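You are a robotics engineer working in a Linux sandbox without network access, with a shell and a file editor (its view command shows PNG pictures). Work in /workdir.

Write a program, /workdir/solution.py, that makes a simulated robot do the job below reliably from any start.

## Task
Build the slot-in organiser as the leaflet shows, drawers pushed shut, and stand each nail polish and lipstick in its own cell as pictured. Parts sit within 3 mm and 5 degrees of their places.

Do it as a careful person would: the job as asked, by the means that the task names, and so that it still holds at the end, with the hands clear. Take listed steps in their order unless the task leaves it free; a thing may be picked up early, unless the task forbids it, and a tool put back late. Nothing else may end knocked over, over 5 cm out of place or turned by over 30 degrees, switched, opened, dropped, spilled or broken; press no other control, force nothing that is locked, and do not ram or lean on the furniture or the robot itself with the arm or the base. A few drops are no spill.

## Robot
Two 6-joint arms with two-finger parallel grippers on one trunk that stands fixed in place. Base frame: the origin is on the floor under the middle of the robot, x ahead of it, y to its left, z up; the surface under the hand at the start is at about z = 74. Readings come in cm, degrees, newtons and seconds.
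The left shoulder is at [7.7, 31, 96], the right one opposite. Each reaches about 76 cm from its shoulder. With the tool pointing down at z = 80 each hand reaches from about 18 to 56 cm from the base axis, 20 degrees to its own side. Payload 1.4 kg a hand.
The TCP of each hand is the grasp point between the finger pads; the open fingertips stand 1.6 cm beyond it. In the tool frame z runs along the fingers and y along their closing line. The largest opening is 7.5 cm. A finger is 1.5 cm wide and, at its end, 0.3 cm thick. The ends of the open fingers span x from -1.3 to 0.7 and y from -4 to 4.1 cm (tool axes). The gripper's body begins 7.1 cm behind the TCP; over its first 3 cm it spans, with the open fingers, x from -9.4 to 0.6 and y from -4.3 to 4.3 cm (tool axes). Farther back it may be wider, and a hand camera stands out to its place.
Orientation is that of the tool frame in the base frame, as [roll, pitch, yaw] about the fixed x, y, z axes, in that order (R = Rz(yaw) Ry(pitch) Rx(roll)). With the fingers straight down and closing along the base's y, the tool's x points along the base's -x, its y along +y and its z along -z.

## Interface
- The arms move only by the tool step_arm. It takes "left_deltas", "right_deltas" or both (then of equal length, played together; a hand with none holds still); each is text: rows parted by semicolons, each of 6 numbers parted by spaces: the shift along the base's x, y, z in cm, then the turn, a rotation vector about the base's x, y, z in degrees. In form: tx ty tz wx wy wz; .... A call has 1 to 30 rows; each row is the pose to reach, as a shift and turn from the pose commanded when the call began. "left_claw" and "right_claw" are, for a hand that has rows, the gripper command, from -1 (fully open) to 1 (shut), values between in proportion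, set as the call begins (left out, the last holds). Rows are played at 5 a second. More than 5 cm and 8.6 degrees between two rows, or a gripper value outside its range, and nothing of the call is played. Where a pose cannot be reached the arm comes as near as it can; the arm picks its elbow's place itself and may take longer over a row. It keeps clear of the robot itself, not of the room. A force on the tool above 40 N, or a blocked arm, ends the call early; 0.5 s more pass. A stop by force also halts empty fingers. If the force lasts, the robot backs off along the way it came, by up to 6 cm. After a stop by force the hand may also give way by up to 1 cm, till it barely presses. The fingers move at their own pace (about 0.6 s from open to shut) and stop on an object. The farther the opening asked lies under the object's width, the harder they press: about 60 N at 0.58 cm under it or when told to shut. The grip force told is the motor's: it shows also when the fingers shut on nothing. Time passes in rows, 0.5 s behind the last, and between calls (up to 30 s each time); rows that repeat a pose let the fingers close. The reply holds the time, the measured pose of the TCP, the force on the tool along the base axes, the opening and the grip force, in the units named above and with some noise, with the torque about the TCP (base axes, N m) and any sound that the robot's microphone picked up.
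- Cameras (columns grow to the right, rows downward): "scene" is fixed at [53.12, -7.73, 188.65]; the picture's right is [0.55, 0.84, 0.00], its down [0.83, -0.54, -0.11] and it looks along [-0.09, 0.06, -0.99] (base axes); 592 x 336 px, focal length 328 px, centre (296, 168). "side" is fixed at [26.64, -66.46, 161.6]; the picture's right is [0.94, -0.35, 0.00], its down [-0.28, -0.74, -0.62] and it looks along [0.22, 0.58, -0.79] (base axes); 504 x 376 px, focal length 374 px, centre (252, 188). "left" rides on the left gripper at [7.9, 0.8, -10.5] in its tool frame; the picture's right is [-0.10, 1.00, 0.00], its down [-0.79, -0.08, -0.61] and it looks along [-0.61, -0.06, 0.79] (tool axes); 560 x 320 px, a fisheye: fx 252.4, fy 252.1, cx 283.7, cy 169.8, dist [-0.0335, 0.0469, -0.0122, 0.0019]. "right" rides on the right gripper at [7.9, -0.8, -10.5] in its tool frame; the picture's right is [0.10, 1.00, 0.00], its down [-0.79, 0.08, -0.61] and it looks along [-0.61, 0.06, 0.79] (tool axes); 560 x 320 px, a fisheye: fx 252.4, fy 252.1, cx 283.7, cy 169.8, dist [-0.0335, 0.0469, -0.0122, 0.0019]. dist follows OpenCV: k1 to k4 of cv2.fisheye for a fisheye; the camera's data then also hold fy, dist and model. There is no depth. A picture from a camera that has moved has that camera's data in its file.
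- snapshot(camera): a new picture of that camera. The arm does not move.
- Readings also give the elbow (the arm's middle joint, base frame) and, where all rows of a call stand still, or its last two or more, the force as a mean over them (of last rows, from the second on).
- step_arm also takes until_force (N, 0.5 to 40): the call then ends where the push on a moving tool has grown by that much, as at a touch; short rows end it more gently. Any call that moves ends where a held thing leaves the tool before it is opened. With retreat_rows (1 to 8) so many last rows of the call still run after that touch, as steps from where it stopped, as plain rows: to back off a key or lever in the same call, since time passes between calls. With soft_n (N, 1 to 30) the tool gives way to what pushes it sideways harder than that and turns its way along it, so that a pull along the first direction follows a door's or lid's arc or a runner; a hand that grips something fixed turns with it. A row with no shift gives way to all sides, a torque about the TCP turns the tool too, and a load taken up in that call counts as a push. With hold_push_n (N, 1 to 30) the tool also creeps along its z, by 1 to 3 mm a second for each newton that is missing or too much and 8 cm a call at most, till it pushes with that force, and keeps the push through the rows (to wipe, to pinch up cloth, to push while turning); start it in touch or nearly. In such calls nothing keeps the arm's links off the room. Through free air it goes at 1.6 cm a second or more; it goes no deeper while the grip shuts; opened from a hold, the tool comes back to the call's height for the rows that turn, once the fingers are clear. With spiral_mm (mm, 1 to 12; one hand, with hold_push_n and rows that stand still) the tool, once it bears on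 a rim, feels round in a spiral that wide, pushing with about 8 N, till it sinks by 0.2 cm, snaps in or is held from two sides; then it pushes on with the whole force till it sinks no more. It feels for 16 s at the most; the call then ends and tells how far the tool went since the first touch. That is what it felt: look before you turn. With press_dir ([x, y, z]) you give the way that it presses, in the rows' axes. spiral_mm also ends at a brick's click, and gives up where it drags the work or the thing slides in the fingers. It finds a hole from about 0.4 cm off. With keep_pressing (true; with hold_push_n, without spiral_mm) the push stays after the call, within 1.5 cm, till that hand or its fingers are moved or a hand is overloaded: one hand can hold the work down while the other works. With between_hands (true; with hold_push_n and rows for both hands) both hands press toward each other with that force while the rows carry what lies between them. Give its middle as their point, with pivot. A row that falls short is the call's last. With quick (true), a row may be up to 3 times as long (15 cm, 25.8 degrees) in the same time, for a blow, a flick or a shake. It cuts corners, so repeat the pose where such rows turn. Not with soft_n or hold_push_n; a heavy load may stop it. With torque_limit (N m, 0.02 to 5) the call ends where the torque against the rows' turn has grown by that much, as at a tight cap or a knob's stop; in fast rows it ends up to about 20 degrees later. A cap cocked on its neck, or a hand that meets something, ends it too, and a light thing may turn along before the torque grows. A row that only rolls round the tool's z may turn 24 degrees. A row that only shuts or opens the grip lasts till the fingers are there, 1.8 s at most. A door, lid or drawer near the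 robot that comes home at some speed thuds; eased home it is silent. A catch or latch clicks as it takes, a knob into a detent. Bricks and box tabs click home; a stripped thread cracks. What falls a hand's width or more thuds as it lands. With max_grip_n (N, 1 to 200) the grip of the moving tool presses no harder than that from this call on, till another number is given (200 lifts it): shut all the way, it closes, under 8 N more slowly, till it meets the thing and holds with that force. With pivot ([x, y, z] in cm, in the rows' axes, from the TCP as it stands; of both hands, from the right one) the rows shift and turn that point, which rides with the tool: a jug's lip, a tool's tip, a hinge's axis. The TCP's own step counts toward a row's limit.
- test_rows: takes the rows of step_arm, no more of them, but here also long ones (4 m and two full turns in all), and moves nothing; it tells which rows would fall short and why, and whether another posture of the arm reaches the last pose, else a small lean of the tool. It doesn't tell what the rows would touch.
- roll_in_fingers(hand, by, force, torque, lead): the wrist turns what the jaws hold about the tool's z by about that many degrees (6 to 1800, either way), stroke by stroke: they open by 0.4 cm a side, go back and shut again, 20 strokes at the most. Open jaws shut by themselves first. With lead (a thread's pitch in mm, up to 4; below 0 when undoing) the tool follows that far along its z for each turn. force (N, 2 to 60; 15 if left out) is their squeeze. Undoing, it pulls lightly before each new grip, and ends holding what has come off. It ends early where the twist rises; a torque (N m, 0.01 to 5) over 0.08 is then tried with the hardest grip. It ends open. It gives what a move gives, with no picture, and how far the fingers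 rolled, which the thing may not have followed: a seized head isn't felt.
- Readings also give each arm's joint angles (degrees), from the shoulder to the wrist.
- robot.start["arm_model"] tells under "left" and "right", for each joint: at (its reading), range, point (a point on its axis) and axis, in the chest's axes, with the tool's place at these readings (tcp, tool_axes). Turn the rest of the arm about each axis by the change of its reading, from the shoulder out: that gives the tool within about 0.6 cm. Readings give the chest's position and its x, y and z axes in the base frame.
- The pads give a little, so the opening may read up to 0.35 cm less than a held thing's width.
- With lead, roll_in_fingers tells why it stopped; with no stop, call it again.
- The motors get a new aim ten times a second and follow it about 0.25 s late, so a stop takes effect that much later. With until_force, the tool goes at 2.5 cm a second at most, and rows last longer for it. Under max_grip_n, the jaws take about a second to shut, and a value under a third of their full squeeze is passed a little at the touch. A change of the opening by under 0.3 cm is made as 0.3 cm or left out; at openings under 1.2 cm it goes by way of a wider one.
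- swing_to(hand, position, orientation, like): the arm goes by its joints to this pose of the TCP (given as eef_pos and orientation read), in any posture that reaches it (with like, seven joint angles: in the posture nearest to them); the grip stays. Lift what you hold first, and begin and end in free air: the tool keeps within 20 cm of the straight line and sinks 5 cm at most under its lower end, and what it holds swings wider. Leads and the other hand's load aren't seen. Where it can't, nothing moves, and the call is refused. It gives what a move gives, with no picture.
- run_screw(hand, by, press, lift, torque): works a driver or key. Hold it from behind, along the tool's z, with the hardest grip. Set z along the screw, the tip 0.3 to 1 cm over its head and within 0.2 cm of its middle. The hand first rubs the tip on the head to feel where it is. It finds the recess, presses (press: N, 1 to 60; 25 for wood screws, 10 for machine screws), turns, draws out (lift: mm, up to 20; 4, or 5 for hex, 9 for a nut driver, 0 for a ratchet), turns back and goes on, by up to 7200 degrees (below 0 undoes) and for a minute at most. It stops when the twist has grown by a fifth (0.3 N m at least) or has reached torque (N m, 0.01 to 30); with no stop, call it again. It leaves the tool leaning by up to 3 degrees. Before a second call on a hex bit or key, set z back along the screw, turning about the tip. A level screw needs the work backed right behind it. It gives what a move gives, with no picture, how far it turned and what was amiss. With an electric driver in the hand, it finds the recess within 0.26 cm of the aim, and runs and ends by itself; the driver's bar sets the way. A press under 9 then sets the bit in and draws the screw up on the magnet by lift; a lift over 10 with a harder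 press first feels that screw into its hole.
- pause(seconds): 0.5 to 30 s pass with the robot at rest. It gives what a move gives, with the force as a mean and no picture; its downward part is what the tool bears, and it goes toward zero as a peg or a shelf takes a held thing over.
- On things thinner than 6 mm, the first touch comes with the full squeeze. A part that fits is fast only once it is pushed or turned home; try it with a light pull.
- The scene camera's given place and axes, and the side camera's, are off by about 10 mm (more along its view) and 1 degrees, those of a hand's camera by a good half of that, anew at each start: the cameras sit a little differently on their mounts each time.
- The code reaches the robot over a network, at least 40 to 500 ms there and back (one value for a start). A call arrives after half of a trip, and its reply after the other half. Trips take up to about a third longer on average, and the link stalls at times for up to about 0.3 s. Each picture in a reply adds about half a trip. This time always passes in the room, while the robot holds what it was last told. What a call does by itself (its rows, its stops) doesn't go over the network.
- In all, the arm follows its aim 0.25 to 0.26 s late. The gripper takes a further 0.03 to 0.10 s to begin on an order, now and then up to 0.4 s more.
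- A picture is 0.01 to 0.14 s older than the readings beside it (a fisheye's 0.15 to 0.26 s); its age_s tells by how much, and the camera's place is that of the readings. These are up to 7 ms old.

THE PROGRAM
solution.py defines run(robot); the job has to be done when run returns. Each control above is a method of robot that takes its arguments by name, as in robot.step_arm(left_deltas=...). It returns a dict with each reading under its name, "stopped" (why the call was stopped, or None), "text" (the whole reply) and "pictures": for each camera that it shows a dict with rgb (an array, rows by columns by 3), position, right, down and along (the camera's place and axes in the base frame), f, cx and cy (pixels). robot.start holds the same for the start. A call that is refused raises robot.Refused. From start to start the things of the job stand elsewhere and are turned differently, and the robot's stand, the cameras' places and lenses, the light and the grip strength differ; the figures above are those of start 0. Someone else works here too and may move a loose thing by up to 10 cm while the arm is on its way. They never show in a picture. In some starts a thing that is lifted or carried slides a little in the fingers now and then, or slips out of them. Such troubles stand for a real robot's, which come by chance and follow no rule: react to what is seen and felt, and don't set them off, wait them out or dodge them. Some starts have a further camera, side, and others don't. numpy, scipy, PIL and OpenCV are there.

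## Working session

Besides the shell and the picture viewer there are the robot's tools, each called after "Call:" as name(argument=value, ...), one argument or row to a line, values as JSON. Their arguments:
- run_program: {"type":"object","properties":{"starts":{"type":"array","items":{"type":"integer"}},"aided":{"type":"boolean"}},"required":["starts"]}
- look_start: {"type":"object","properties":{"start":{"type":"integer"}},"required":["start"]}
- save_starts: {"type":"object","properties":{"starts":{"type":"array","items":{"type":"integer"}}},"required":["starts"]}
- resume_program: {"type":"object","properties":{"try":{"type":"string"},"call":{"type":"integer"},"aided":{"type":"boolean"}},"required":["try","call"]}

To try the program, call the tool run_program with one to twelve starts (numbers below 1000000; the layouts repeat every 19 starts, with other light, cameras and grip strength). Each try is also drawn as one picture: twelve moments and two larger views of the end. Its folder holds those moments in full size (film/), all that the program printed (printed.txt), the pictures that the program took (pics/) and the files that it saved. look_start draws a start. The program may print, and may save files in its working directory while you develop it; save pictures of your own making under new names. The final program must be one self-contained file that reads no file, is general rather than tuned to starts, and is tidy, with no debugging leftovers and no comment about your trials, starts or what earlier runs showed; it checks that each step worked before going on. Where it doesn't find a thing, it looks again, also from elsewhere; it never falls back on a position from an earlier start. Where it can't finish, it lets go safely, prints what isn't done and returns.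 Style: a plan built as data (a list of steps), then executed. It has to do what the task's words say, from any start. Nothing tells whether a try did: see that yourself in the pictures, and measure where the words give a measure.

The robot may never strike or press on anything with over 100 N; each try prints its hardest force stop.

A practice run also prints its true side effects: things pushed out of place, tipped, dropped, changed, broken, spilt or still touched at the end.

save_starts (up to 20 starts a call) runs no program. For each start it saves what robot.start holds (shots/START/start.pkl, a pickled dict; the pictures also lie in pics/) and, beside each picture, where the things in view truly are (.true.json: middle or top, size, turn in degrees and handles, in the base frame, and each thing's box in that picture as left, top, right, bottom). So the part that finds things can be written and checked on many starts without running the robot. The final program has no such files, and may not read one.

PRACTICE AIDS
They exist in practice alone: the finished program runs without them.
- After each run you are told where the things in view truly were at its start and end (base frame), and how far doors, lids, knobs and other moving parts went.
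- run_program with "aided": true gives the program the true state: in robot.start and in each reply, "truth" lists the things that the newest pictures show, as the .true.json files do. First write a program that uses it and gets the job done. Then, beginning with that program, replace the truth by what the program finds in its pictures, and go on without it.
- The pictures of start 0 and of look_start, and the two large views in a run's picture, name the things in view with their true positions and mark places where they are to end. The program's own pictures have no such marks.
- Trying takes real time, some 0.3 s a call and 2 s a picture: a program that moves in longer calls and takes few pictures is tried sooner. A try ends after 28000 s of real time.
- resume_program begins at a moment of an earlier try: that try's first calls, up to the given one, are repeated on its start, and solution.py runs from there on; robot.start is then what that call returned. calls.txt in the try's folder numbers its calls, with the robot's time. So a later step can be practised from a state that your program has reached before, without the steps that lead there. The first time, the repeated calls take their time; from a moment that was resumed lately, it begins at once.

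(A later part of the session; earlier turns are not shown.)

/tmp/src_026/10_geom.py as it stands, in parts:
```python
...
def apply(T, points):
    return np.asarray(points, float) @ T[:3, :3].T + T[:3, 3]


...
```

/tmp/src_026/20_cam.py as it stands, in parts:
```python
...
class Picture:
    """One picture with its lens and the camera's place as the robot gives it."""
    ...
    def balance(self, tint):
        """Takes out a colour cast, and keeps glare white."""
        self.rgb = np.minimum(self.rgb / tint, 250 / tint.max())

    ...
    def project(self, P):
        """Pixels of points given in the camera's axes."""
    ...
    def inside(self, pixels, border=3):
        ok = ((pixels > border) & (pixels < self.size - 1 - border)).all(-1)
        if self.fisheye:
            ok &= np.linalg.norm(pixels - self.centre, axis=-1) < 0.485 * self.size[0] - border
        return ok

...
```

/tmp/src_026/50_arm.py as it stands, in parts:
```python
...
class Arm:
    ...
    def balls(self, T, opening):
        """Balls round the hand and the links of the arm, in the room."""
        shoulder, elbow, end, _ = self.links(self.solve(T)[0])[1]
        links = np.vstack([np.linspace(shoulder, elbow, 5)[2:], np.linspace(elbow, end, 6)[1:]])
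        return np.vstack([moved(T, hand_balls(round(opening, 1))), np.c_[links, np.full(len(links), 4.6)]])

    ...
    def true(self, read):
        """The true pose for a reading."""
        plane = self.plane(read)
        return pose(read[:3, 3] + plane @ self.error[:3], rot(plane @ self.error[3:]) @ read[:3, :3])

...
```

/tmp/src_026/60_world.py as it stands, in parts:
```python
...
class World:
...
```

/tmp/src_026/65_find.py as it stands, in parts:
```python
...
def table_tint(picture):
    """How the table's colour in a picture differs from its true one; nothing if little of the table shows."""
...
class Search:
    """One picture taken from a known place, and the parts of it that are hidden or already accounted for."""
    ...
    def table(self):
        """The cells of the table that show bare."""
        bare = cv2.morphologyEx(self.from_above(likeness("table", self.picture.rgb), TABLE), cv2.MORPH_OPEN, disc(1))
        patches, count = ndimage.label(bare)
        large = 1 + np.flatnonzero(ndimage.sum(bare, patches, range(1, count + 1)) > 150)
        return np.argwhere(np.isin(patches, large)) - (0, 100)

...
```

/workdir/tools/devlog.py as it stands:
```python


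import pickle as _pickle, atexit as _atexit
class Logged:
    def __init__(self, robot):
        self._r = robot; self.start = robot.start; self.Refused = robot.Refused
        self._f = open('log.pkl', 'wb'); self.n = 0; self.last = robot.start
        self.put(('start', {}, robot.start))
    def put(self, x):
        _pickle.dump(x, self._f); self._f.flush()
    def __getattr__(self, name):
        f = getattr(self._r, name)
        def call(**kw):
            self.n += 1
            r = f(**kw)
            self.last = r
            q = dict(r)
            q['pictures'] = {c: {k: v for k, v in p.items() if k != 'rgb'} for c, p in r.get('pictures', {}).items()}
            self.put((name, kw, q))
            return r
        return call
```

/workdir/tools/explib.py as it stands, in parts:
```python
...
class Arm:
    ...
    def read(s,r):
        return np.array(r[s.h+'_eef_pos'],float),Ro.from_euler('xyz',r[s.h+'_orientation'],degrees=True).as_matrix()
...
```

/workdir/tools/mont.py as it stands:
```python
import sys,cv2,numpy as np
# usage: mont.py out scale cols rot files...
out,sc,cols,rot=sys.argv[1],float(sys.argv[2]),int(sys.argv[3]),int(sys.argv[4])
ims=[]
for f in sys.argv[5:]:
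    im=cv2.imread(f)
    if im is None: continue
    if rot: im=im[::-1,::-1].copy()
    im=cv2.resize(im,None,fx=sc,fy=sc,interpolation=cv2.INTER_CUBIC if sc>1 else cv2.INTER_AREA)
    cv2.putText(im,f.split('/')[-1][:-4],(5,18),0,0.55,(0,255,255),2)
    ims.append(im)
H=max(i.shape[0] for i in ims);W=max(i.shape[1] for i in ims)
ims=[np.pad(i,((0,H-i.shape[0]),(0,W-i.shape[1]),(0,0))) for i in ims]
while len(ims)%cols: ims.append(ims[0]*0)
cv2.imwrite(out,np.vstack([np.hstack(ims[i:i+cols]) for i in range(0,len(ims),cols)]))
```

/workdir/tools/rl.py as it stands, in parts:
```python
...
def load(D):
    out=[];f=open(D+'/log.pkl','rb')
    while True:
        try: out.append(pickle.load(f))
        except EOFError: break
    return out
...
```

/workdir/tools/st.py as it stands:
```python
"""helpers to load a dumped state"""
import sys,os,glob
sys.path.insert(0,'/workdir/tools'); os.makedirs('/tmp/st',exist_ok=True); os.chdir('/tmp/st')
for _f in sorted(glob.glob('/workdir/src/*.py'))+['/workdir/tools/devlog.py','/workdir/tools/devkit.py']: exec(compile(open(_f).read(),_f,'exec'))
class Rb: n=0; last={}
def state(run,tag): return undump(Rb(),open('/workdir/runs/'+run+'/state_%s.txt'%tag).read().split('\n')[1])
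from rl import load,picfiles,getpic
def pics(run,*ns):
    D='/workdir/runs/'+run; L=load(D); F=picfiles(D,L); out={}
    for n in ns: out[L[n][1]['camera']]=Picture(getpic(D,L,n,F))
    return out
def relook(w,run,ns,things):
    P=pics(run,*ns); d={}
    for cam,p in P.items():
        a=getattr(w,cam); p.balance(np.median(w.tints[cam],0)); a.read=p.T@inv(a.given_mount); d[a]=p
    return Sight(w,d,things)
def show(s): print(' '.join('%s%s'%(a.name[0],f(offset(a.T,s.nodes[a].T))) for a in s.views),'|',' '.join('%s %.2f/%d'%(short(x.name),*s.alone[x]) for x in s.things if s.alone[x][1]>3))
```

View /workdir/v/a.png

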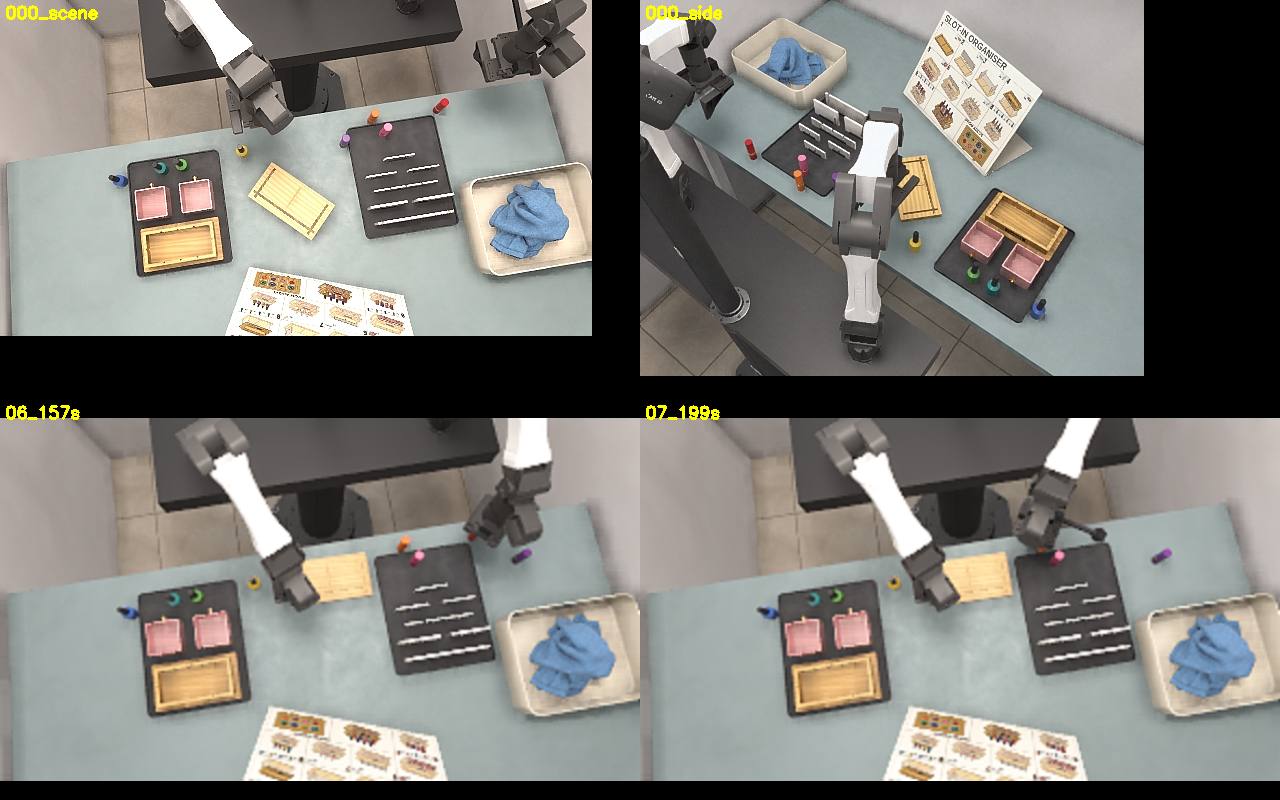

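```bash
cd /workdir && python3 - <<'E'
exec(open('/workdir/tools/st.py').read())
L=load('/workdir/runs/026_start16')
for n in (67,68):
    k,a,r=L[n][:3]
    print(n,k,r['text'][:900]); 
print(L[68][1])
w=state('026_start16','f3_0')
a=w.left
print(a.joints, a.balls(a.T,2).round(1))
print(w.top.round(2))
E
sed -n 1,198p src/50_arm.py
```

```text
67 step_arm time_s: 170.1
left_eef_pos: [34.17, 35.94, 82.43]
left_orientation: [179.7, 1.0, 134.8]
left_wrist_force: [-0.6, -0.3, -0.5]
left_mean force: [0.2, 0.01, -1.33]
left_moment: [0.03, -0.02, 0.01]
left_grip_width: 2.11
left_gripper_force: 55.0
left_joint angles: [-5.4, 18.5, 0.0, 120.4, 40.2, 89.5, -50.6]
left_elbow: [16.28, 30.99, 120.99]
right_eef_pos: [36.72, -14.01, 81.88]
right_orientation: [179.4, 0.7, 177.2]
right_wrist_force: [0.6, 0.4, -0.8]
right_mean force: [0.15, 0.01, -0.48]
right_moment: [0.0, -0.05, 0.0]
right_grip_width: 2.41
right_gripper_force: 0.0
right_joint angles: [24.1, 32.3, 0.0, 100.8, 46.0, 89.8, 26.9]
right_elbow: [20.69, -23.38, 118.29]
left joints allow a turn about the tool's z of: [60.0, -180.0]
chest position: [-0.03, -0.01, 96.01]
chest axes: [[1.0, 0.0, 0.0], [0.0, 1.0, 0.0], [0.0, 0.0, 1.0]]
68 step_arm time_s: 177.1
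left_eef_pos: [42.81, 58.42, 88.65]
left_orientation: [-177.9, 0.1, -61.0]
left_wrist_force: [1.1, -0.4, -0.5]
left_moment: [0.03, 0.03, 0.0]
left_grip_width: 2.11
left_gripper_force: 55.6
left_joint angles: [-43.1, 47.0, 0.0, 59.9, 71.1, 89.6, 75.9]
left_elbow: [21.59, 44.5, 114.0]
right_eef_pos: [36.74, -14.02, 81.87]
right_orientation: [179.4, 0.8, 177.2]
right_wrist_force: [-0.6, -0.6, -0.8]
right_moment: [-0.01, 0.0, -0.01]
right_grip_width: 2.41
right_gripper_force: 0.1
right_joint angles: [24.1, 32.3, 0.0, 100.8, 45.9, 89.8, 26.9]
right_elbow: [20.69, -23.38, 118.29]
left joints allow a turn about the tool's z of: [200.0, -40.0]
the left forearm leant on something, up to 22 N
chest position: [-0.03, -0.01, 96.01]
chest axes: [[1.0, 0.0, 0.0], [0.0, 1.0, 0.0], [0.0, 0.0, 1.0]]
stops so far: 1
stopped in row 30 (left hand): the arm was blocked; the commanded pose is no
{'left_deltas': '0.0896 0.0079 0.8757 0.0001 -0.0012 0.0000;0.2289 0.0211 2.9683 0.0003 -0.0037 0.0000;0.1650 0.0150 5.9633 0.0005 -0.0062 0.0000;-0.0094 0.2411 8.0523 -0.0502 0.0015 2.8456;0.2658 0.8044 7.9250 -0.2154 0.6834 9.8292;0.6180 1.3754 8.0872 -0.3281 0.7061 16.8125;0.9864 1.9537 8.2327 -0.4420 0.7276 23.7958;1.3706 2.5436 8.3630 -0.5567 0.7481 30.7791;1.7710 3.1494 8.4783 -0.6724 0.7675 37.7623;2.1875 3.7758 8.5786 -0.7890 0.7859 44.7456;2.6218 4.4333 8.6611 -0.9074 0.8032 51.7288;3.0705 5.1278 8.7269 -1.0276 0.8195 58.7119;3.5288 5.8602 8.7781 -1.1491 0.8349 65.6950;3.9939 6.6345 8.8147 -1.2719 0.8494 72.6781;4.4623 7.4546 8.8369 -1.3960 0.8630 79.6612;4.9286 8.3325 8.8424 -1.5226 0.8758 86.6441;5.3850 9.2729 8.8314 -1.6518 0.8880 93.6270;5.8264 10.2702 8.8063 -1.7828 0.8996 100.6098;6.2470 11.3257 8.7673 -1.9157 0.9105 107.5926;6.6412 12.4407 8.7143 -2.0506 0.9209 114.5753;6.9972 13.6233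 8.6459 -2.1887 0.9309 121.5579;7.3021 14.8763 8.5612 -2.3306 0.9411 128.5404;7.5560 16.1869 8.4632 -2.4751 0.9512 135.5228;7.7525 17.5528 8.3518 -2.6225 0.9611 142.5051;7.8854 18.9715 8.2272 -2.7730 0.9711 149.4873;7.9407 20.4438 8.0883 -2.9277 0.9817 156.4694;7.9000 21.9679 7.9338 -3.0880 0.9938 163.4513;8.0483 22.6155 5.7502 -3.2488 0.8605 165.6832;8.0731 22.6394 2.7589 -3.2484 0.8610 165.6832;7.9614 22.5318 0.6698 -3.2475 0.8621 165.6832'}
[-43.79  49.88  68.55  60.86  89.16  76.2 ] [[ 43.1  59.4  87.5   0.2]
 [ 41.1  58.3  87.4   0.2]
 [ 43.4  58.9  87.5   0.2]
 [ 41.4  57.8  87.4   0.2]
 [ 43.7  58.4  87.4   0.2]
 [ 41.7  57.3  87.4   0.2]
 [ 43.   59.7  88.    0.2]
 [ 40.9  58.6  87.9   0.2]
 [ 43.3  59.1  88.    0.2]
 [ 41.3  58.   87.9   0.2]
 [ 43.7  58.5  87.9   0.2]
 [ 41.6  57.3  87.9   0.2]
 [ 42.8  60.1  88.5   0.2]
 [ 40.7  58.9  88.4   0.2]
 [ 43.3  59.3  88.5   0.2]
 [ 41.1  58.1  88.4   0.2]
 [ 43.7  58.5  88.5   0.2]
 [ 41.5  57.3  88.4   0.2]
 [ 42.6  60.5  89.2   0.3]
 [ 40.4  59.3  89.1   0.3]
 [ 43.2  59.5  89.2   0.3]
 [ 40.9  58.3  89.1   0.3]
 [ 43.7  58.6  89.2   0.3]
 [ 41.5  57.3  89.1   0.3]
 [ 42.4  61.1  90.    0.4]
 [ 40.   59.7  89.9   0.4]
 [ 43.1  59.8  90.    0.4]
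 [ 40.7  58.5  89.9   0.4]
 [ 43.8  58.6  90.    0.4]
 [ 41.4  57.3  89.9   0.4]
 [ 42.3  61.7  91.    0.6]
 [ 39.5  60.2  90.9   0.6]
 [ 43.   60.3  91.    0.6]
 [ 40.3  58.8  90.9   0.6]
 [ 43.8  58.9  91.    0.6]
 [ 41.1  57.4  90.9   0.6]
 [ 42.1  62.4  92.2   0.8]
 [ 38.9  60.7  92.1   0.8]
 [ 43.   60.8  92.2   0.8]
 [ 39.8  59.   92.1   0.8]
 [ 43.9  59.2  92.2   0.8]
 [ 40.7  57.4  92.1   0.8]
 [ 42.   63.3  93.6   1.1]
 [ 38.2  61.2  93.5   1.1]
 [ 43.   61.4  93.6   1.1]
 [ 39.3  59.4  93.5   1.1]
 [ 44.   59.6  93.6   1.1]
 [ 40.3  57.5  93.5   1.1]
 [ 41.5  64.3  95.1   1.3]
 [ 37.6  62.1  95.    1.3]
 [ 42.8  62.   95.1   1.3]
 [ 38.8  59.8  95.    1.3]
 [ 44.1  59.7  95.1   1.3]
 [ 40.1  57.5  95.    1.3]
 [ 41.3  66.5  97.6   1.7]
 [ 39.5  65.5  97.5   1.7]
 [ 37.5  64.4  97.5   1.7]
 [ 35.7  63.4  97.5   1.7]
 [ 42.4  64.5  97.6   1.7]
 [ 40.6  63.5  97.5   1.7]
 [ 38.6  62.4  97.5   1.7]
 [ 36.8  61.4  97.4   1.7]
 [ 43.6  62.4  97.5   1.7]
 [ 41.7  61.4  97.5   1.7]
 [ 39.8  60.3  97.4   1.7]
 [ 38.   59.3  97.4   1.7]
 [ 44.7  60.4  97.5   1.7]
 [ 42.8  59.4  97.5   1.7]
 [ 40.9  58.3  97.4   1.7]
 [ 39.1  57.3  97.4   1.7]
 [ 41.5  62.6 100.9   3.6]
 [ 38.8  61.1 100.8   3.6]
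 [ 43.2  56.2 101.3   2.4]
 [ 44.7  53.6 101.8   2.4]
 [ 46.4  50.6 100.2   2.9]
 [ 40.1  61.8 105.5   4.6]
 [ 14.5  37.9 105.1   4.6]
 [ 18.   41.2 109.6   4.6]
 [ 21.5  44.5 114.1   4.6]
 [ 25.2  47.9 113.9   4.6]
 [ 28.9  51.3 113.6   4.6]
 [ 32.6  54.8 113.4   4.6]
 [ 36.3  58.2 113.1   4.6]
 [ 40.   61.6 112.9   4.6]]
[[  -1.      0.     29.5 ]
 [  -0.71    0.71  -27.92]
 [  -0.71   -0.71  -41.39]
 [   0.95   -0.32  -99.46]
 [   1.     -0.    -99.5 ]
 [   0.      1.    -69.98]
 [   0.06    1.    -73.28]
 [   0.71   -0.71 -115.62]
 [  -0.     -1.    -89.02]
 [   0.99   -0.16  -89.39]
 [   0.99   -0.16  -89.43]
 [   0.45    0.89 -100.82]
 [   0.27    0.96  -88.57]
 [   0.32    0.95  -91.52]]


# ----------------------------------------------------------------------------------------------
# The arms
# ----------------------------------------------------------------------------------------------

DOWN = turn(y=180)
LIMITS = np.array([[-148, 173], [-88, 118], [22, 175], [-88, 88], [2, 178], [-118, 118]], float)
UPPER_ARM, FOREARM, ELBOW_SET = 26.4, math.hypot(24.5, 6), math.degrees(math.atan2(6, 24.5))
WRIST = np.array([-4.4, 0, -16.63])
STIFFNESS = np.array([80, 80, 80, 10, 10, 10]) * RAD  # N m for a degree that a joint trails its command
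FRICTION = np.array([0.12, 0.33, 0.12, 0.18, 0.2, 0.22])  # degrees that a joint trails as it moves
REST = np.array([-40.0, -15.0, 105.0, 80.0, 90.0, 0.0])


@functools.lru_cache
def hand_balls(opening):
    """Balls (x, y, z, radius) that fill the fingers, the gripper and its camera, in the tool's axes."""
    x0, x1, thick, z = np.array(FINGER)[::-1].T
    balls = []
    for at in (1.4, 0.9, 0.4, -0.3, -1.1, -2.1, -3.3, -4.7, -6.2):
        radius, low, high = np.interp(at, z, thick) / 2, np.interp(at, z, x0), np.interp(at, z, x1)
        across = np.linspace(low + radius, high - radius, max(3, round((high - low) / (2.2 * radius + 0.3))))
        balls += [(x, side * (opening / 2 + radius), at, radius) for x in across for side in (-1, 1)]
    balls += [(x, y, -8.6, 1.7) for x in (-7.9, -5.6, -3.2, -0.9) for y in (-3.2, -1.1, 1.1, 3.2)]
    balls += [(-4.4, y, -12, 3.6) for y in (-1.5, 1.5)] + [(2, 0, -12.5, 2.4), (5, 0, -13, 2.4), (8.5, 0, -11.5, 2.9)]
    return np.array(balls + [(*WRIST, 4.6)])


BULK = np.array([(x, y, -8.6, 1.7) for x in (-7.9, -0.9) for y in (-3.2, 3.2)] + [(8.5, 0, -11.5, 2.9), (-4.4, 0, -12, 4.6)])


def trunk_gaps(points, radii):
    """The distance from balls to the plate that the arms stand on."""
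    ahead, above = points[..., 0] - 16.0, points[..., 2] - 88.5
    return np.hypot(np.maximum(ahead, 0), np.maximum(above, 0)) + np.minimum(np.maximum(ahead, above), 0) - radii


class Arm:
    """One arm: its kinematics, its readings, and how far the hand truly lies from them."""

    def __init__(self, name, start):
        self.name, self.side = name, 1 if name == "right" else -1
        self.foot = np.array([6.0, -30.0 * self.side, 96.0])
        self.take(start)
        self.aim, self.sent = self.read.copy(), self.read.copy()
        self.joints, self.drag = self.solve(self.read)[0], np.zeros(6)
        self.push, self.spot, self.trim = np.zeros(3), np.zeros(3), np.zeros(3)
        self.lens = Picture(start["pictures"][name])
        self.given_mount = inv(self.read) @ self.lens.T
        self.mount = self.given_mount.copy()
        self.error = np.zeros(6)
        self.doubt = np.diag([0.5, 0.5, 0.5, 2.2, 2.2, 2.2]) ** 2
        self.seen_at = self.read.copy()
        self.holds = None

    def take(self, reply):
        """Takes over the readings of a reply."""
        angles = reply[self.name + "_orientation"]
        self.read = pose(reply[self.name + "_eef_pos"], Rotation.from_euler("xyz", angles, degrees=True).as_matrix())
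        self.opening = reply[self.name + "_grip_width"]
        self.squeeze = reply[self.name + "_gripper_force"]
        self.force = np.array(reply[self.name + "_wrist_force"], float)

    def solve(self, T):
        """Joint angles for one pose or many, and the slack to the limits of reach (about cm; below 0 if beyond)."""
        R = T[..., :3, :3]
        W = T[..., :3, 3] + R @ WRIST - self.foot
        phi = np.arctan2(W[..., 1], W[..., 0])
        c, s = np.cos(phi), np.sin(phi)
        out, across = c[..., None] * R[..., 0, :] + s[..., None] * R[..., 1, :], c[..., None] * R[..., 1, :]
        across = across - s[..., None] * R[..., 0, :]
        pitch = np.arctan2(-out[..., 2], -R[..., 2, 2])
        swing, roll = np.arcsin(np.clip(across[..., 2], -1, 1)), np.arctan2(-across[..., 0], across[..., 1])
        r, z = np.hypot(W[..., 0], W[..., 1]) - 2 + 7.4 * np.sin(pitch), W[..., 2] + 7.4 * np.cos(pitch)
        a, b, far = UPPER_ARM, FOREARM, np.hypot(r, z)
        span = np.minimum(far, a + b - 0.15)
        shoulder = np.arctan2(r, z) - np.arccos(np.clip((a * a + span * span - b * b) / (2 * a * span), -1, 1))
        elbow = np.arccos(np.clip((span * span - a * a - b * b) / (2 * a * b), -1, 1)) + ELBOW_SET * RAD
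        q = np.stack([self.side * phi, shoulder, elbow, pitch - shoulder - elbow + math.pi,
                      math.pi / 2 - self.side * swing, -self.side * roll], -1) / RAD
        room = np.minimum(q - LIMITS[:, 0] + (0, 0, 90, 0, 0, 0), LIMITS[:, 1] - q).min(-1)
        return q, np.minimum(a + b - far, room / 5)

    def slack(self, T):
        """How far one pose or many are from the limits of reach and from the trunk."""
        bulk = BULK[:, :3] @ np.swapaxes(T[..., :3, :3], -1, -2) + T[..., None, :3, 3]
        return np.minimum(self.solve(T)[1], trunk_gaps(bulk, BULK[:, 3]).min(-1) + 0.5)

    def links(self, q):
        """The tool's pose for joint angles, and the places of shoulder, elbow, forearm's end and wrist."""
        plane, pitch = rot((0, 0, self.side * q[0])), q[1] + q[2] + q[3] - 180
        parts = [(0, (2, 0, 0)), (q[1], (0, 0, UPPER_ARM)), (q[1] + q[2] - 90, (24.5, 0, 6)), (pitch, (0, 0, -7.4))]
        points = self.foot + np.cumsum([plane @ rot((0, angle, 0)) @ part for angle, part in parts], 0)
        R = plane @ rot((0, pitch, 0)) @ rot((self.side * (90 - q[4]), 0, 0)) @ rot((0, 0, -self.side * q[5]))
        R = R @ DOWN[:3, :3]
        return pose(points[3] - R @ WRIST, R), points

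    def jacobian(self, q):
        """The shift (cm) and turn (degrees) of the tool for a degree of each joint, in the room's axes."""
        T, points = self.links(q)
        plane = rot((0, 0, self.side * q[0]))
        swing = plane @ rot((0, q[1] + q[2] + q[3] - 180, 0))[:, 0]
        axes = np.array([self.side * UP, *[plane[:, 1]] * 3, -self.side * swing, self.side * T[:3, 2]])
        levers = T[:3, 3] - np.array([self.foot, *points, points[3]])
        return np.vstack([np.cross(axes, levers).T * RAD, axes.T])

    def command(self, read, push, spot):
        """The pose to ask for so that the soft joints get to a reading against their friction, bear what the hand
        holds and push with a force (room axes) at a spot (tool axes)."""
        q = np.clip(self.solve(read)[0], *LIMITS.T)
        self.drag, self.joints = np.clip(self.drag + (q - self.joints) / 0.15, -1, 1), q
        forces = [(push, spot)]
        if self.holds:
            forces.append((self.holds.weight * UP, apply(self.holds.at, self.holds.middle)))
        J = self.jacobian(q)
        torque = sum(force @ J[:3] / RAD + np.cross(read[:3, :3] @ at, force) @ J[3:] for force, at in forces) / 100
        trimmed = self.solve(pose(self.trim) @ read)[0]
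        return self.links(np.clip(trimmed + FRICTION * self.drag + torque / STIFFNESS, *LIMITS.T))[0]

    def balls(self, T, opening):
        """Balls round the hand and the links of the arm, in the room."""
        shoulder, elbow, end, _ = self.links(self.solve(T)[0])[1]
        links = np.vstack([np.linspace(shoulder, elbow, 5)[2:], np.linspace(elbow, end, 6)[1:]])
        return np.vstack([moved(T, hand_balls(round(opening, 1))), np.c_[links, np.full(len(links), 4.6)]])

    def laden(self, T):
        """Balls round the arm as it is now and what it holds, at another pose."""
        load = [moved(T @ self.holds.at, self.holds.balls)] if self.holds else []
        return np.vstack([self.balls(T, self.opening)] + load)

    def plane(self, T):
        """The turn of the plane that the arm works in at a pose."""
        W = apply(T, WRIST) - self.foot
        return rot((0, 0, math.atan2(W[1], W[0]) / RAD))

    def true(self, read):
        """The true pose for a reading."""
        plane = self.plane(read)
        return pose(read[:3, 3] + plane @ self.error[:3], rot(plane @ self.error[3:]) @ read[:3, :3])

    def reading(self, true):
        """The readings at which the hand has one true pose or many."""
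        read = np.array(true)
        for _ in range(2 if read.ndim == 2 else 1):
            W = read[..., :3, 3] + read[..., :3, :3] @ WRIST - self.foot
            phi = np.arctan2(W[..., 1], W[..., 0])
            c, s, zero = np.cos(phi), np.sin(phi), 0 * phi
            plane = np.stack([c, -s, zero, s, c, zero, zero, zero, zero + 1], -1).reshape(np.shape(phi) + (3, 3))
            read[..., :3, 3] = true[..., :3, 3] - plane @ self.error[:3]
            read[..., :3, :3] = plane @ rot(-self.error[3:]) @ np.swapaxes(plane, -1, -2) @ true[..., :3, :3]
        return read

    @property
    def T(self):
        return self.true(self.read)

    def spread(self, wider=1.0):
        """The covariance of the true pose, in the tool's axes; it grows with the way since the last look."""
        far, angle = np.array(apart(self.seen_at, self.read)) + 8 * (wider - 1)
        shifted, turned = min(0.5, 0.06 + 0.015 * far + 0.005 * angle), min(1.6, 0.2 + 0.025 * far + 0.012 * angle)
        grown = self.doubt + np.diag([shifted] * 3 + [turned] * 3) ** 2 * wider**2
        return rotated(grown, self.read[:3, :3].T @ self.plane(self.read))

    def learn(self, true, covariance):
        """Takes over a true pose that was seen."""
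        back = self.plane(self.read).T
        self.error = np.r_[back @ (true[:3, 3] - self.read[:3, 3]), back @ rotvec(true[:3, :3] @ self.read[:3, :3].T)]
        self.doubt, self.seen_at = rotated(covariance, back @ self.read[:3, :3]), self.read.copy()

    def outward(self, T, lean):
        """A pose leant about its TCP so that the fingers point away from the arm's foot."""
        way = unit((T[:3, 3] - self.foot) * (1, 1, 0))
        return about(T[:3, 3], lean * np.cross(way, UP)) @ T

    def within_reach(self, T):
        """A true pose, leant outward as little as it takes to reach it."""
        leant = np.array([self.outward(T, lean) for lean in range(0, 42, 2)])
        return leant[np.argmax(np.minimum(self.slack(self.reading(leant)), 1.2))]


def paced(start, poses, pace, turning):
    """One pose for each row along a list of poses: at most `pace` cm and `turning` degrees from row to row."""
    poses = [start] + list(poses)
    costs = [max(far / pace, angle / turning, 1e-6) for far, angle in map(apart, poses, poses[1:])]
    marks = np.r_[0, np.cumsum(costs)]
    count = max(1, math.ceil(marks[-1] - 1e-3))
    if count > 3:
        speeds = np.r_[0.3, 0.7, np.ones(count - 2), 0.7, 0.3]
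    else:
        speeds = np.ones(count)
    rows = []
    for mark in np.cumsum(speeds) / speeds.sum() * marks[-1]:
        k = min(np.searchsorted(marks, mark), len(costs))
        rows.append(blend(poses[k - 1], poses[k], min(1.0, (mark - marks[k - 1]) / costs[k - 1])))
    return rows
```

```bash
cd /workdir && grep -n "^  L" runs/026_start16/dev.txt | cut -c1-60 | head -40; python3 tools/mont.py v/a.png 0.8 3 0 $(ls runs/026_start16/film/1*.png runs/026_start16/film/09*.png runs/026_start16/film/05*.png| head -6) ; ls runs/026_start16/film; grep -l "leant on" runs/*/dev.txt
```

```text
20:  L6 0.4s l[0.25 0.12 -0.09 -0.9 0.8 0.1] | rac 0.65/51 b
22:  L6 0.3s l[-0.07 -0.12 0.00 -0.8 0.7 0.3] | rac 0.66/51 
28:  L8 0.2s r[0.11 -0.00 0.01 -0.1 1.5 -1.2] | dec 0.78/194
30:  L8 0.2s r[-0.15 -0.01 0.07 -0.0 1.7 -0.6] | dec 0.78/19
36:  L10 0.2s r[0.04 0.04 0.07 0.4 -0.4 -0.1] | bas 0.76/239
38:  L10 0.2s r[0.04 0.05 0.07 0.4 -0.3 -0.0] | bas 0.76/239
44:  L12 0.1s r[0.07 0.04 -0.11 0.0 -0.3 -0.0] | firdra 0.89
46:  L12 0.1s r[0.03 -0.00 -0.10 0.0 -0.3 -0.0] | firdra 0.8
54:  L14 0.1s r[0.10 0.04 -0.07 -0.3 0.4 -0.2] | secdra 0.89
56:  L14 0.1s r[-0.04 -0.06 -0.03 -0.3 0.4 -0.2] | secdra 0.
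67:  L16 0.5s r[0.03 0.06 0.08 0.0 -0.2 -0.0] | yelpol 0.95/
71:  L19 0.4s r[0.08 -0.01 -0.01 -0.0 -0.0 -0.1] | yelpol 0.
77:  L24 0.3s r[-0.05 -0.40 -0.12 0.2 -0.2 0.2] | yelpol 0.9
84:  L30 0.3s r[-0.12 0.02 0.09 0.0 -0.1 -0.2] | yelpol 0.88
87:  L32 0.4s l[0.01 -0.30 0.07 0.3 0.6 0.1] | purlip 0.72/4
91:  L35 0.3s l[-0.11 0.02 -0.02 -0.3 0.1 0.3] | purlip 0.70
98:  L41 0.2s l[-0.11 -0.10 -0.05 -2.0 0.8 0.1] | purlip 0.8
105:  L47 0.2s l[-0.10 0.07 -0.01 0.1 0.3 -0.1] | purlip 0.6
108:  L49 0.6s r[0.10 -0.35 0.04 0.5 0.0 0.0] | bas 0.97/315
112:  L52 0.3s r[-0.10 -0.07 0.00 0.1 0.1 0.1] | bas 0.99/32
120:  L59 0.4s r[-0.31 0.14 -0.04 0.1 -0.3 -0.7] | bas 0.99/
125:  L61 0.3s l[-0.04 -0.04 -0.08 -1.5 -1.8 -0.9] | redlip 
129:  L64 0.3s l[-0.04 0.00 -0.04 -0.0 0.0 -0.0] | redlip 0.
140:  L71 0.3s l[-0.10 0.02 0.28 0.1 0.7 0.1] | oralip 0.69/
144:  L74 0.3s l[-0.08 0.02 0.03 -0.1 0.0 0.2] | oralip 0.90
149:  L78 0.3s l[0.04 0.01 0.02 -0.0 0.0 -0.1] | oralip 0.97
154:  L82 0.3s l[0.02 -0.02 0.00 0.0 0.0 -0.0] | oralip 0.84
159:  L86 0.3s l[-0.01 0.00 -0.01 0.0 -0.0 0.1] | oralip 0.7
167:  L90 0.3s l[-0.07 0.01 -0.02 -0.0 -0.0 0.1] | oralip 0.
170:  L92 0.2s l[0.05 0.00 -0.01 0.0 0.0 -0.0] | oralip 0.99
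175:  L96 0.3s l[0.02 0.00 0.02 0.0 -0.0 -0.1] | oralip 0.89
180:  L100 0.3s l[0.03 -0.01 0.02 0.0 -0.0 -0.0] | oralip 0.
185:  L104 0.2s l[-0.06 0.00 -0.02 -0.0 -0.0 0.1] | oralip 0
193:  L108 0.3s l[0.00 -0.02 0.01 -0.0 -0.0 -0.0] | oralip 0
196:  L110 0.3s l[0.05 0.01 -0.00 0.0 0.0 -0.1] | oralip 0.9
201:  L114 0.3s l[-0.02 -0.01 -0.02 -0.0 -0.0 -0.0] | oralip
206:  L118 0.2s l[0.03 0.01 0.02 0.0 -0.0 -0.0] | oralip 0.9
211:  L122 0.2s l[-0.02 -0.01 -0.01 -0.0 0.0 0.1] | oralip 0
219:  L126 0.3s l[-0.05 0.01 -0.01 -0.0 -0.0 0.0] | oralip 0
222:  L128 0.3s l[0.01 -0.00 0.01 0.0 0.0 0.0] | oralip 0.82
00_0s.png
01_14s.png
02_53s.png
03_73s.png
04_95s.png
05_130s.png
06_157s.png
07_199s.png
08_241s.png
09_287s.png
10_357s.png
11_406s.png
runs/023_start1/dev.txt
runs/026_start16/dev.txt
```

View /workdir/runs/026_start16/film.png

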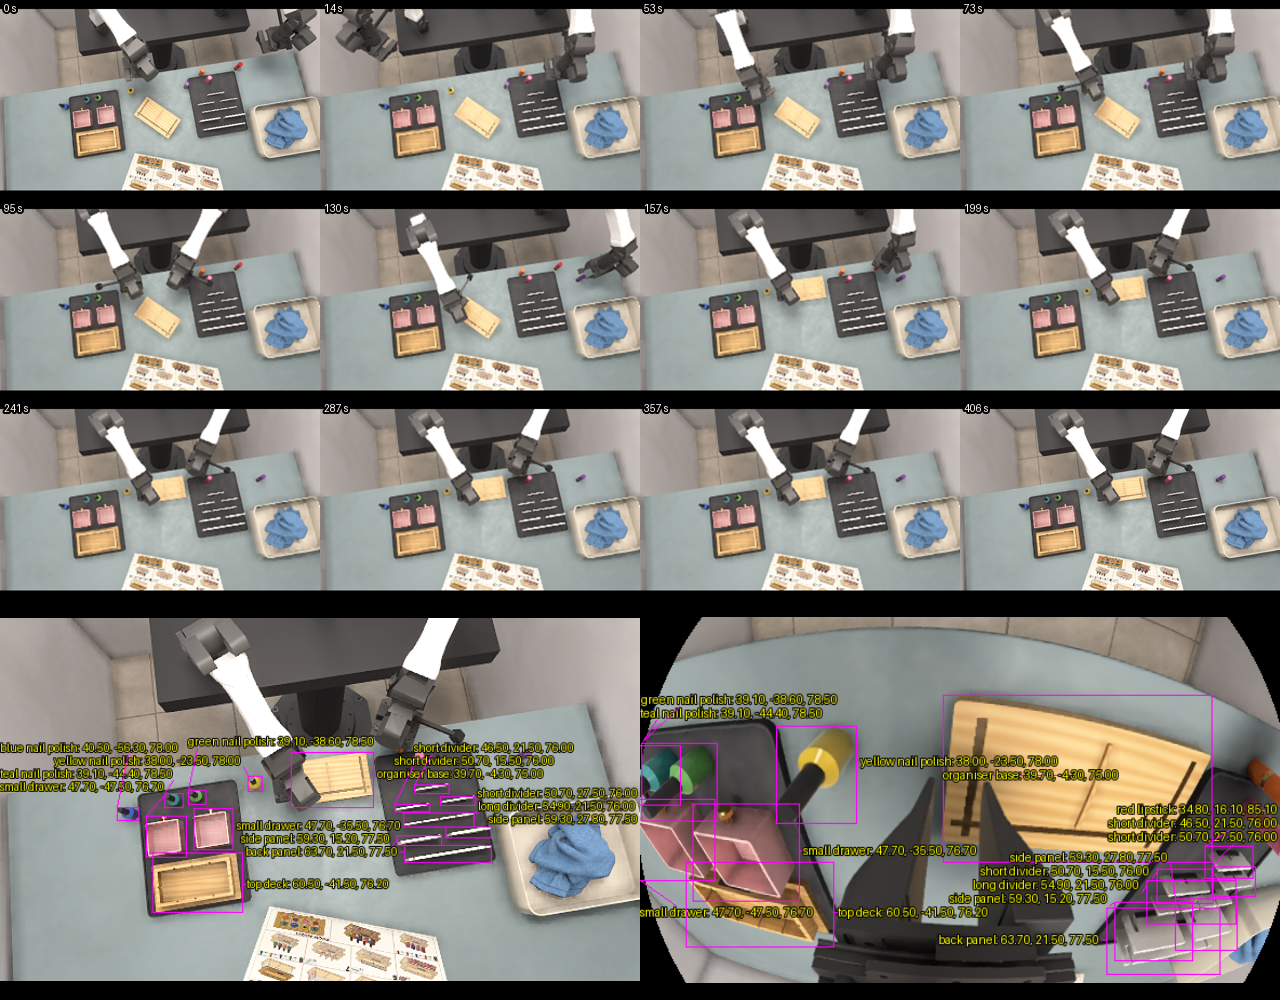

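```bash
cd /workdir && grep "leant on" -B2 runs/023_start1/dev.txt | cut -c1-220; python3 - <<'E'
exec(open('/workdir/tools/st.py').read())
L=load('/workdir/runs/023_start1')
for n,x in enumerate(L):
    try:
        if 'leant' in x[2]['text']: print(n,[l for l in x[2]['text'].split('\n') if 'elbow' in l or 'eef' in l or 'leant' in l or 'joint an' in l])
    except Exception as e: pass
E
python3 tools/mont.py v/a.png 0.6 2 1 runs/026_start16/L0041.jpg runs/026_start16/L0047.jpg runs/026_start16/L0006.jpg runs/026_start16/L0032.jpg
```

```text
  L235w 0.0s l[0.00 0.00 0.00 0.0 0.0 0.0] | 
  find base None
    c236 t562 l n10 at[36.0 55.7 96.4] off[0.00 0.00 0.00 0.0 0.0 0.0] F[1 2 1] w7.48/0 the left forearm leant on something, up to 32 N stops so far: 1 stopped in row 5 (left hand): the arm was blocked; the commanded pos
236 ['left_eef_pos: [35.97, 55.7, 96.42]', 'left_joint angles: [-57.4, 18.5, 0.0, 95.8, 51.0, 60.0, 54.6]', 'left_elbow: [11.62, 38.7, 121.0]', 'right_eef_pos: [24.81, 6.1, 81.19]', 'right_joint angles: [61.3, 43.0, 0.0, 83.6, 49.0, 87.4, 1.1]', 'right_elbow: [15.61, -12.39, 115.3]', 'the left forearm leant on something, up to 32 N']
```

View /workdir/v/a.png

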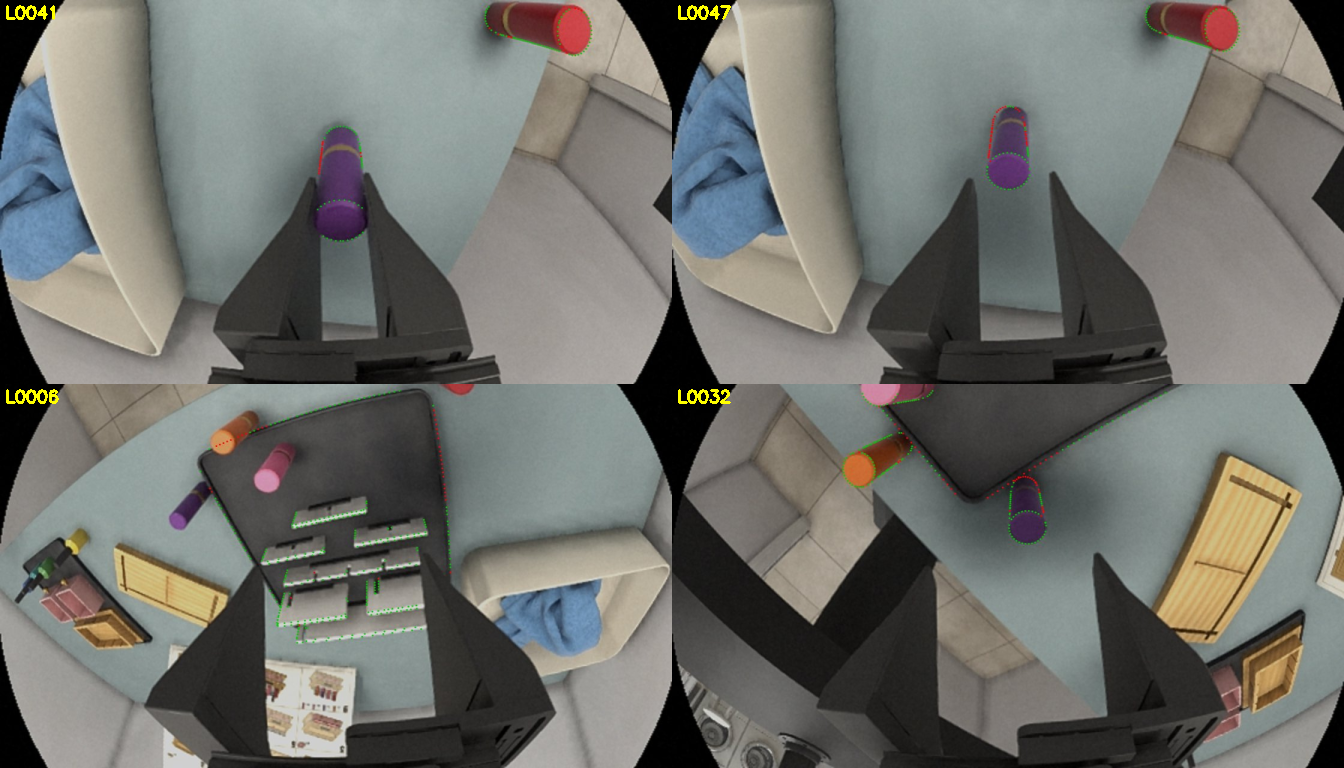

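```bash
cd /workdir && ls st/ | head -30; python3 - <<'E'
exec(open('/workdir/tools/st.py').read())
import pickle
for n in range(19):
    s=pickle.load(open('/workdir/shots/%d/start.pkl'%n,'rb'))
    class R: start=s
    w=World(R); p=Picture(s['pictures']['scene']); w.tints['scene']=table_tint(p); p.balance(np.median(w.tints['scene'],0))
    se=Search(w,p,p.T); c=se.table()
    near=c[c[:,0]<60]
    # is the extreme cell at the picture's border?
    def border(y):
        pts=np.c_[np.arange(30,60,2),np.full(15,y),np.full(15,74)]; P=apply(se.back,pts); return p.inside(p.project(P),1).mean().round(1)
    t=json.load(open('/workdir/shots/%d/pics/000_scene.true.json'%n)) if 0 else None
    print(n,'x',c[:,0].min(),c[:,0].max(),'y',near[:,1].min(),near[:,1].max(),'beyond in view',border(near[:,1].min()-3),border(near[:,1].max()+3), 'left hand y',s['left_eef_pos'][1],s['right_eef_pos'][1])
E
```

```text
0
1
10
11
12
13
14
15
16
17
18
2
3
4
5
6
7
8
9
0 x 30 99 y -82 73 beyond in view 0.9 1.0 left hand y 45.58 -14.82
1 x 25 99 y -71 62 beyond in view 0.0 1.0 left hand y 45.85 -46.75
2 x 36 99 y -79 77 beyond in view 0.7 1.0 left hand y 48.99 -44.09
3 x 23 99 y -67 69 beyond in view 0.0 0.3 left hand y 42.29 -23.03
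4 x 31 99 y -86 71 beyond in view 0.0 1.0 left hand y 46.11 -12.09
5 x 28 99 y -84 74 beyond in view 0.0 0.7 left hand y 45.34 -18.22
6 x 36 99 y -82 75 beyond in view 0.0 1.0 left hand y 46.08 -18.69
7 x 34 99 y -87 66 beyond in view 0.0 1.0 left hand y 42.28 -56.99
8 x 24 99 y -55 67 beyond in view 1.0 1.0 left hand y 41.5 -17.08
9 x 30 99 y -77 80 beyond in view 0.0 0.9 left hand y 49.01 -10.86
10 x 33 99 y -78 81 beyond in view 0.9 1.0 left hand y 46.28 -46.46
11 x 23 99 y -95 59 beyond in view 0.0 1.0 left hand y 39.61 -35.98
12 x 35 99 y -80 75 beyond in view 0.0 1.0 left hand y 48.34 -44.32
13 x 34 99 y -95 62 beyond in view 1.0 0.7 left hand y 39.5 -51.89
14 x 29 99 y -87 70 beyond in view 1.0 1.0 left hand y 43.19 -21.91
15 x 23 99 y -97 49 beyond in view 1.0 1.0 left hand y 38.64 -25.77
16 x 29 99 y -89 70 beyond in view 0.0 1.0 left hand y 43.87 -14.41
17 x 31 99 y -81 78 beyond in view 1.0 1.0 left hand y 47.28 -45.45
18 x 32 99 y -86 73 beyond in view 0.1 1.0 left hand y 46.02 -46.53
```

```bash
cd /workdir && python3 tools/mont.py v/a.png 1.0 2 0 shots/{1,11,15,8,3,7}/pics/000_scene.png
```

```text
(no output)
```

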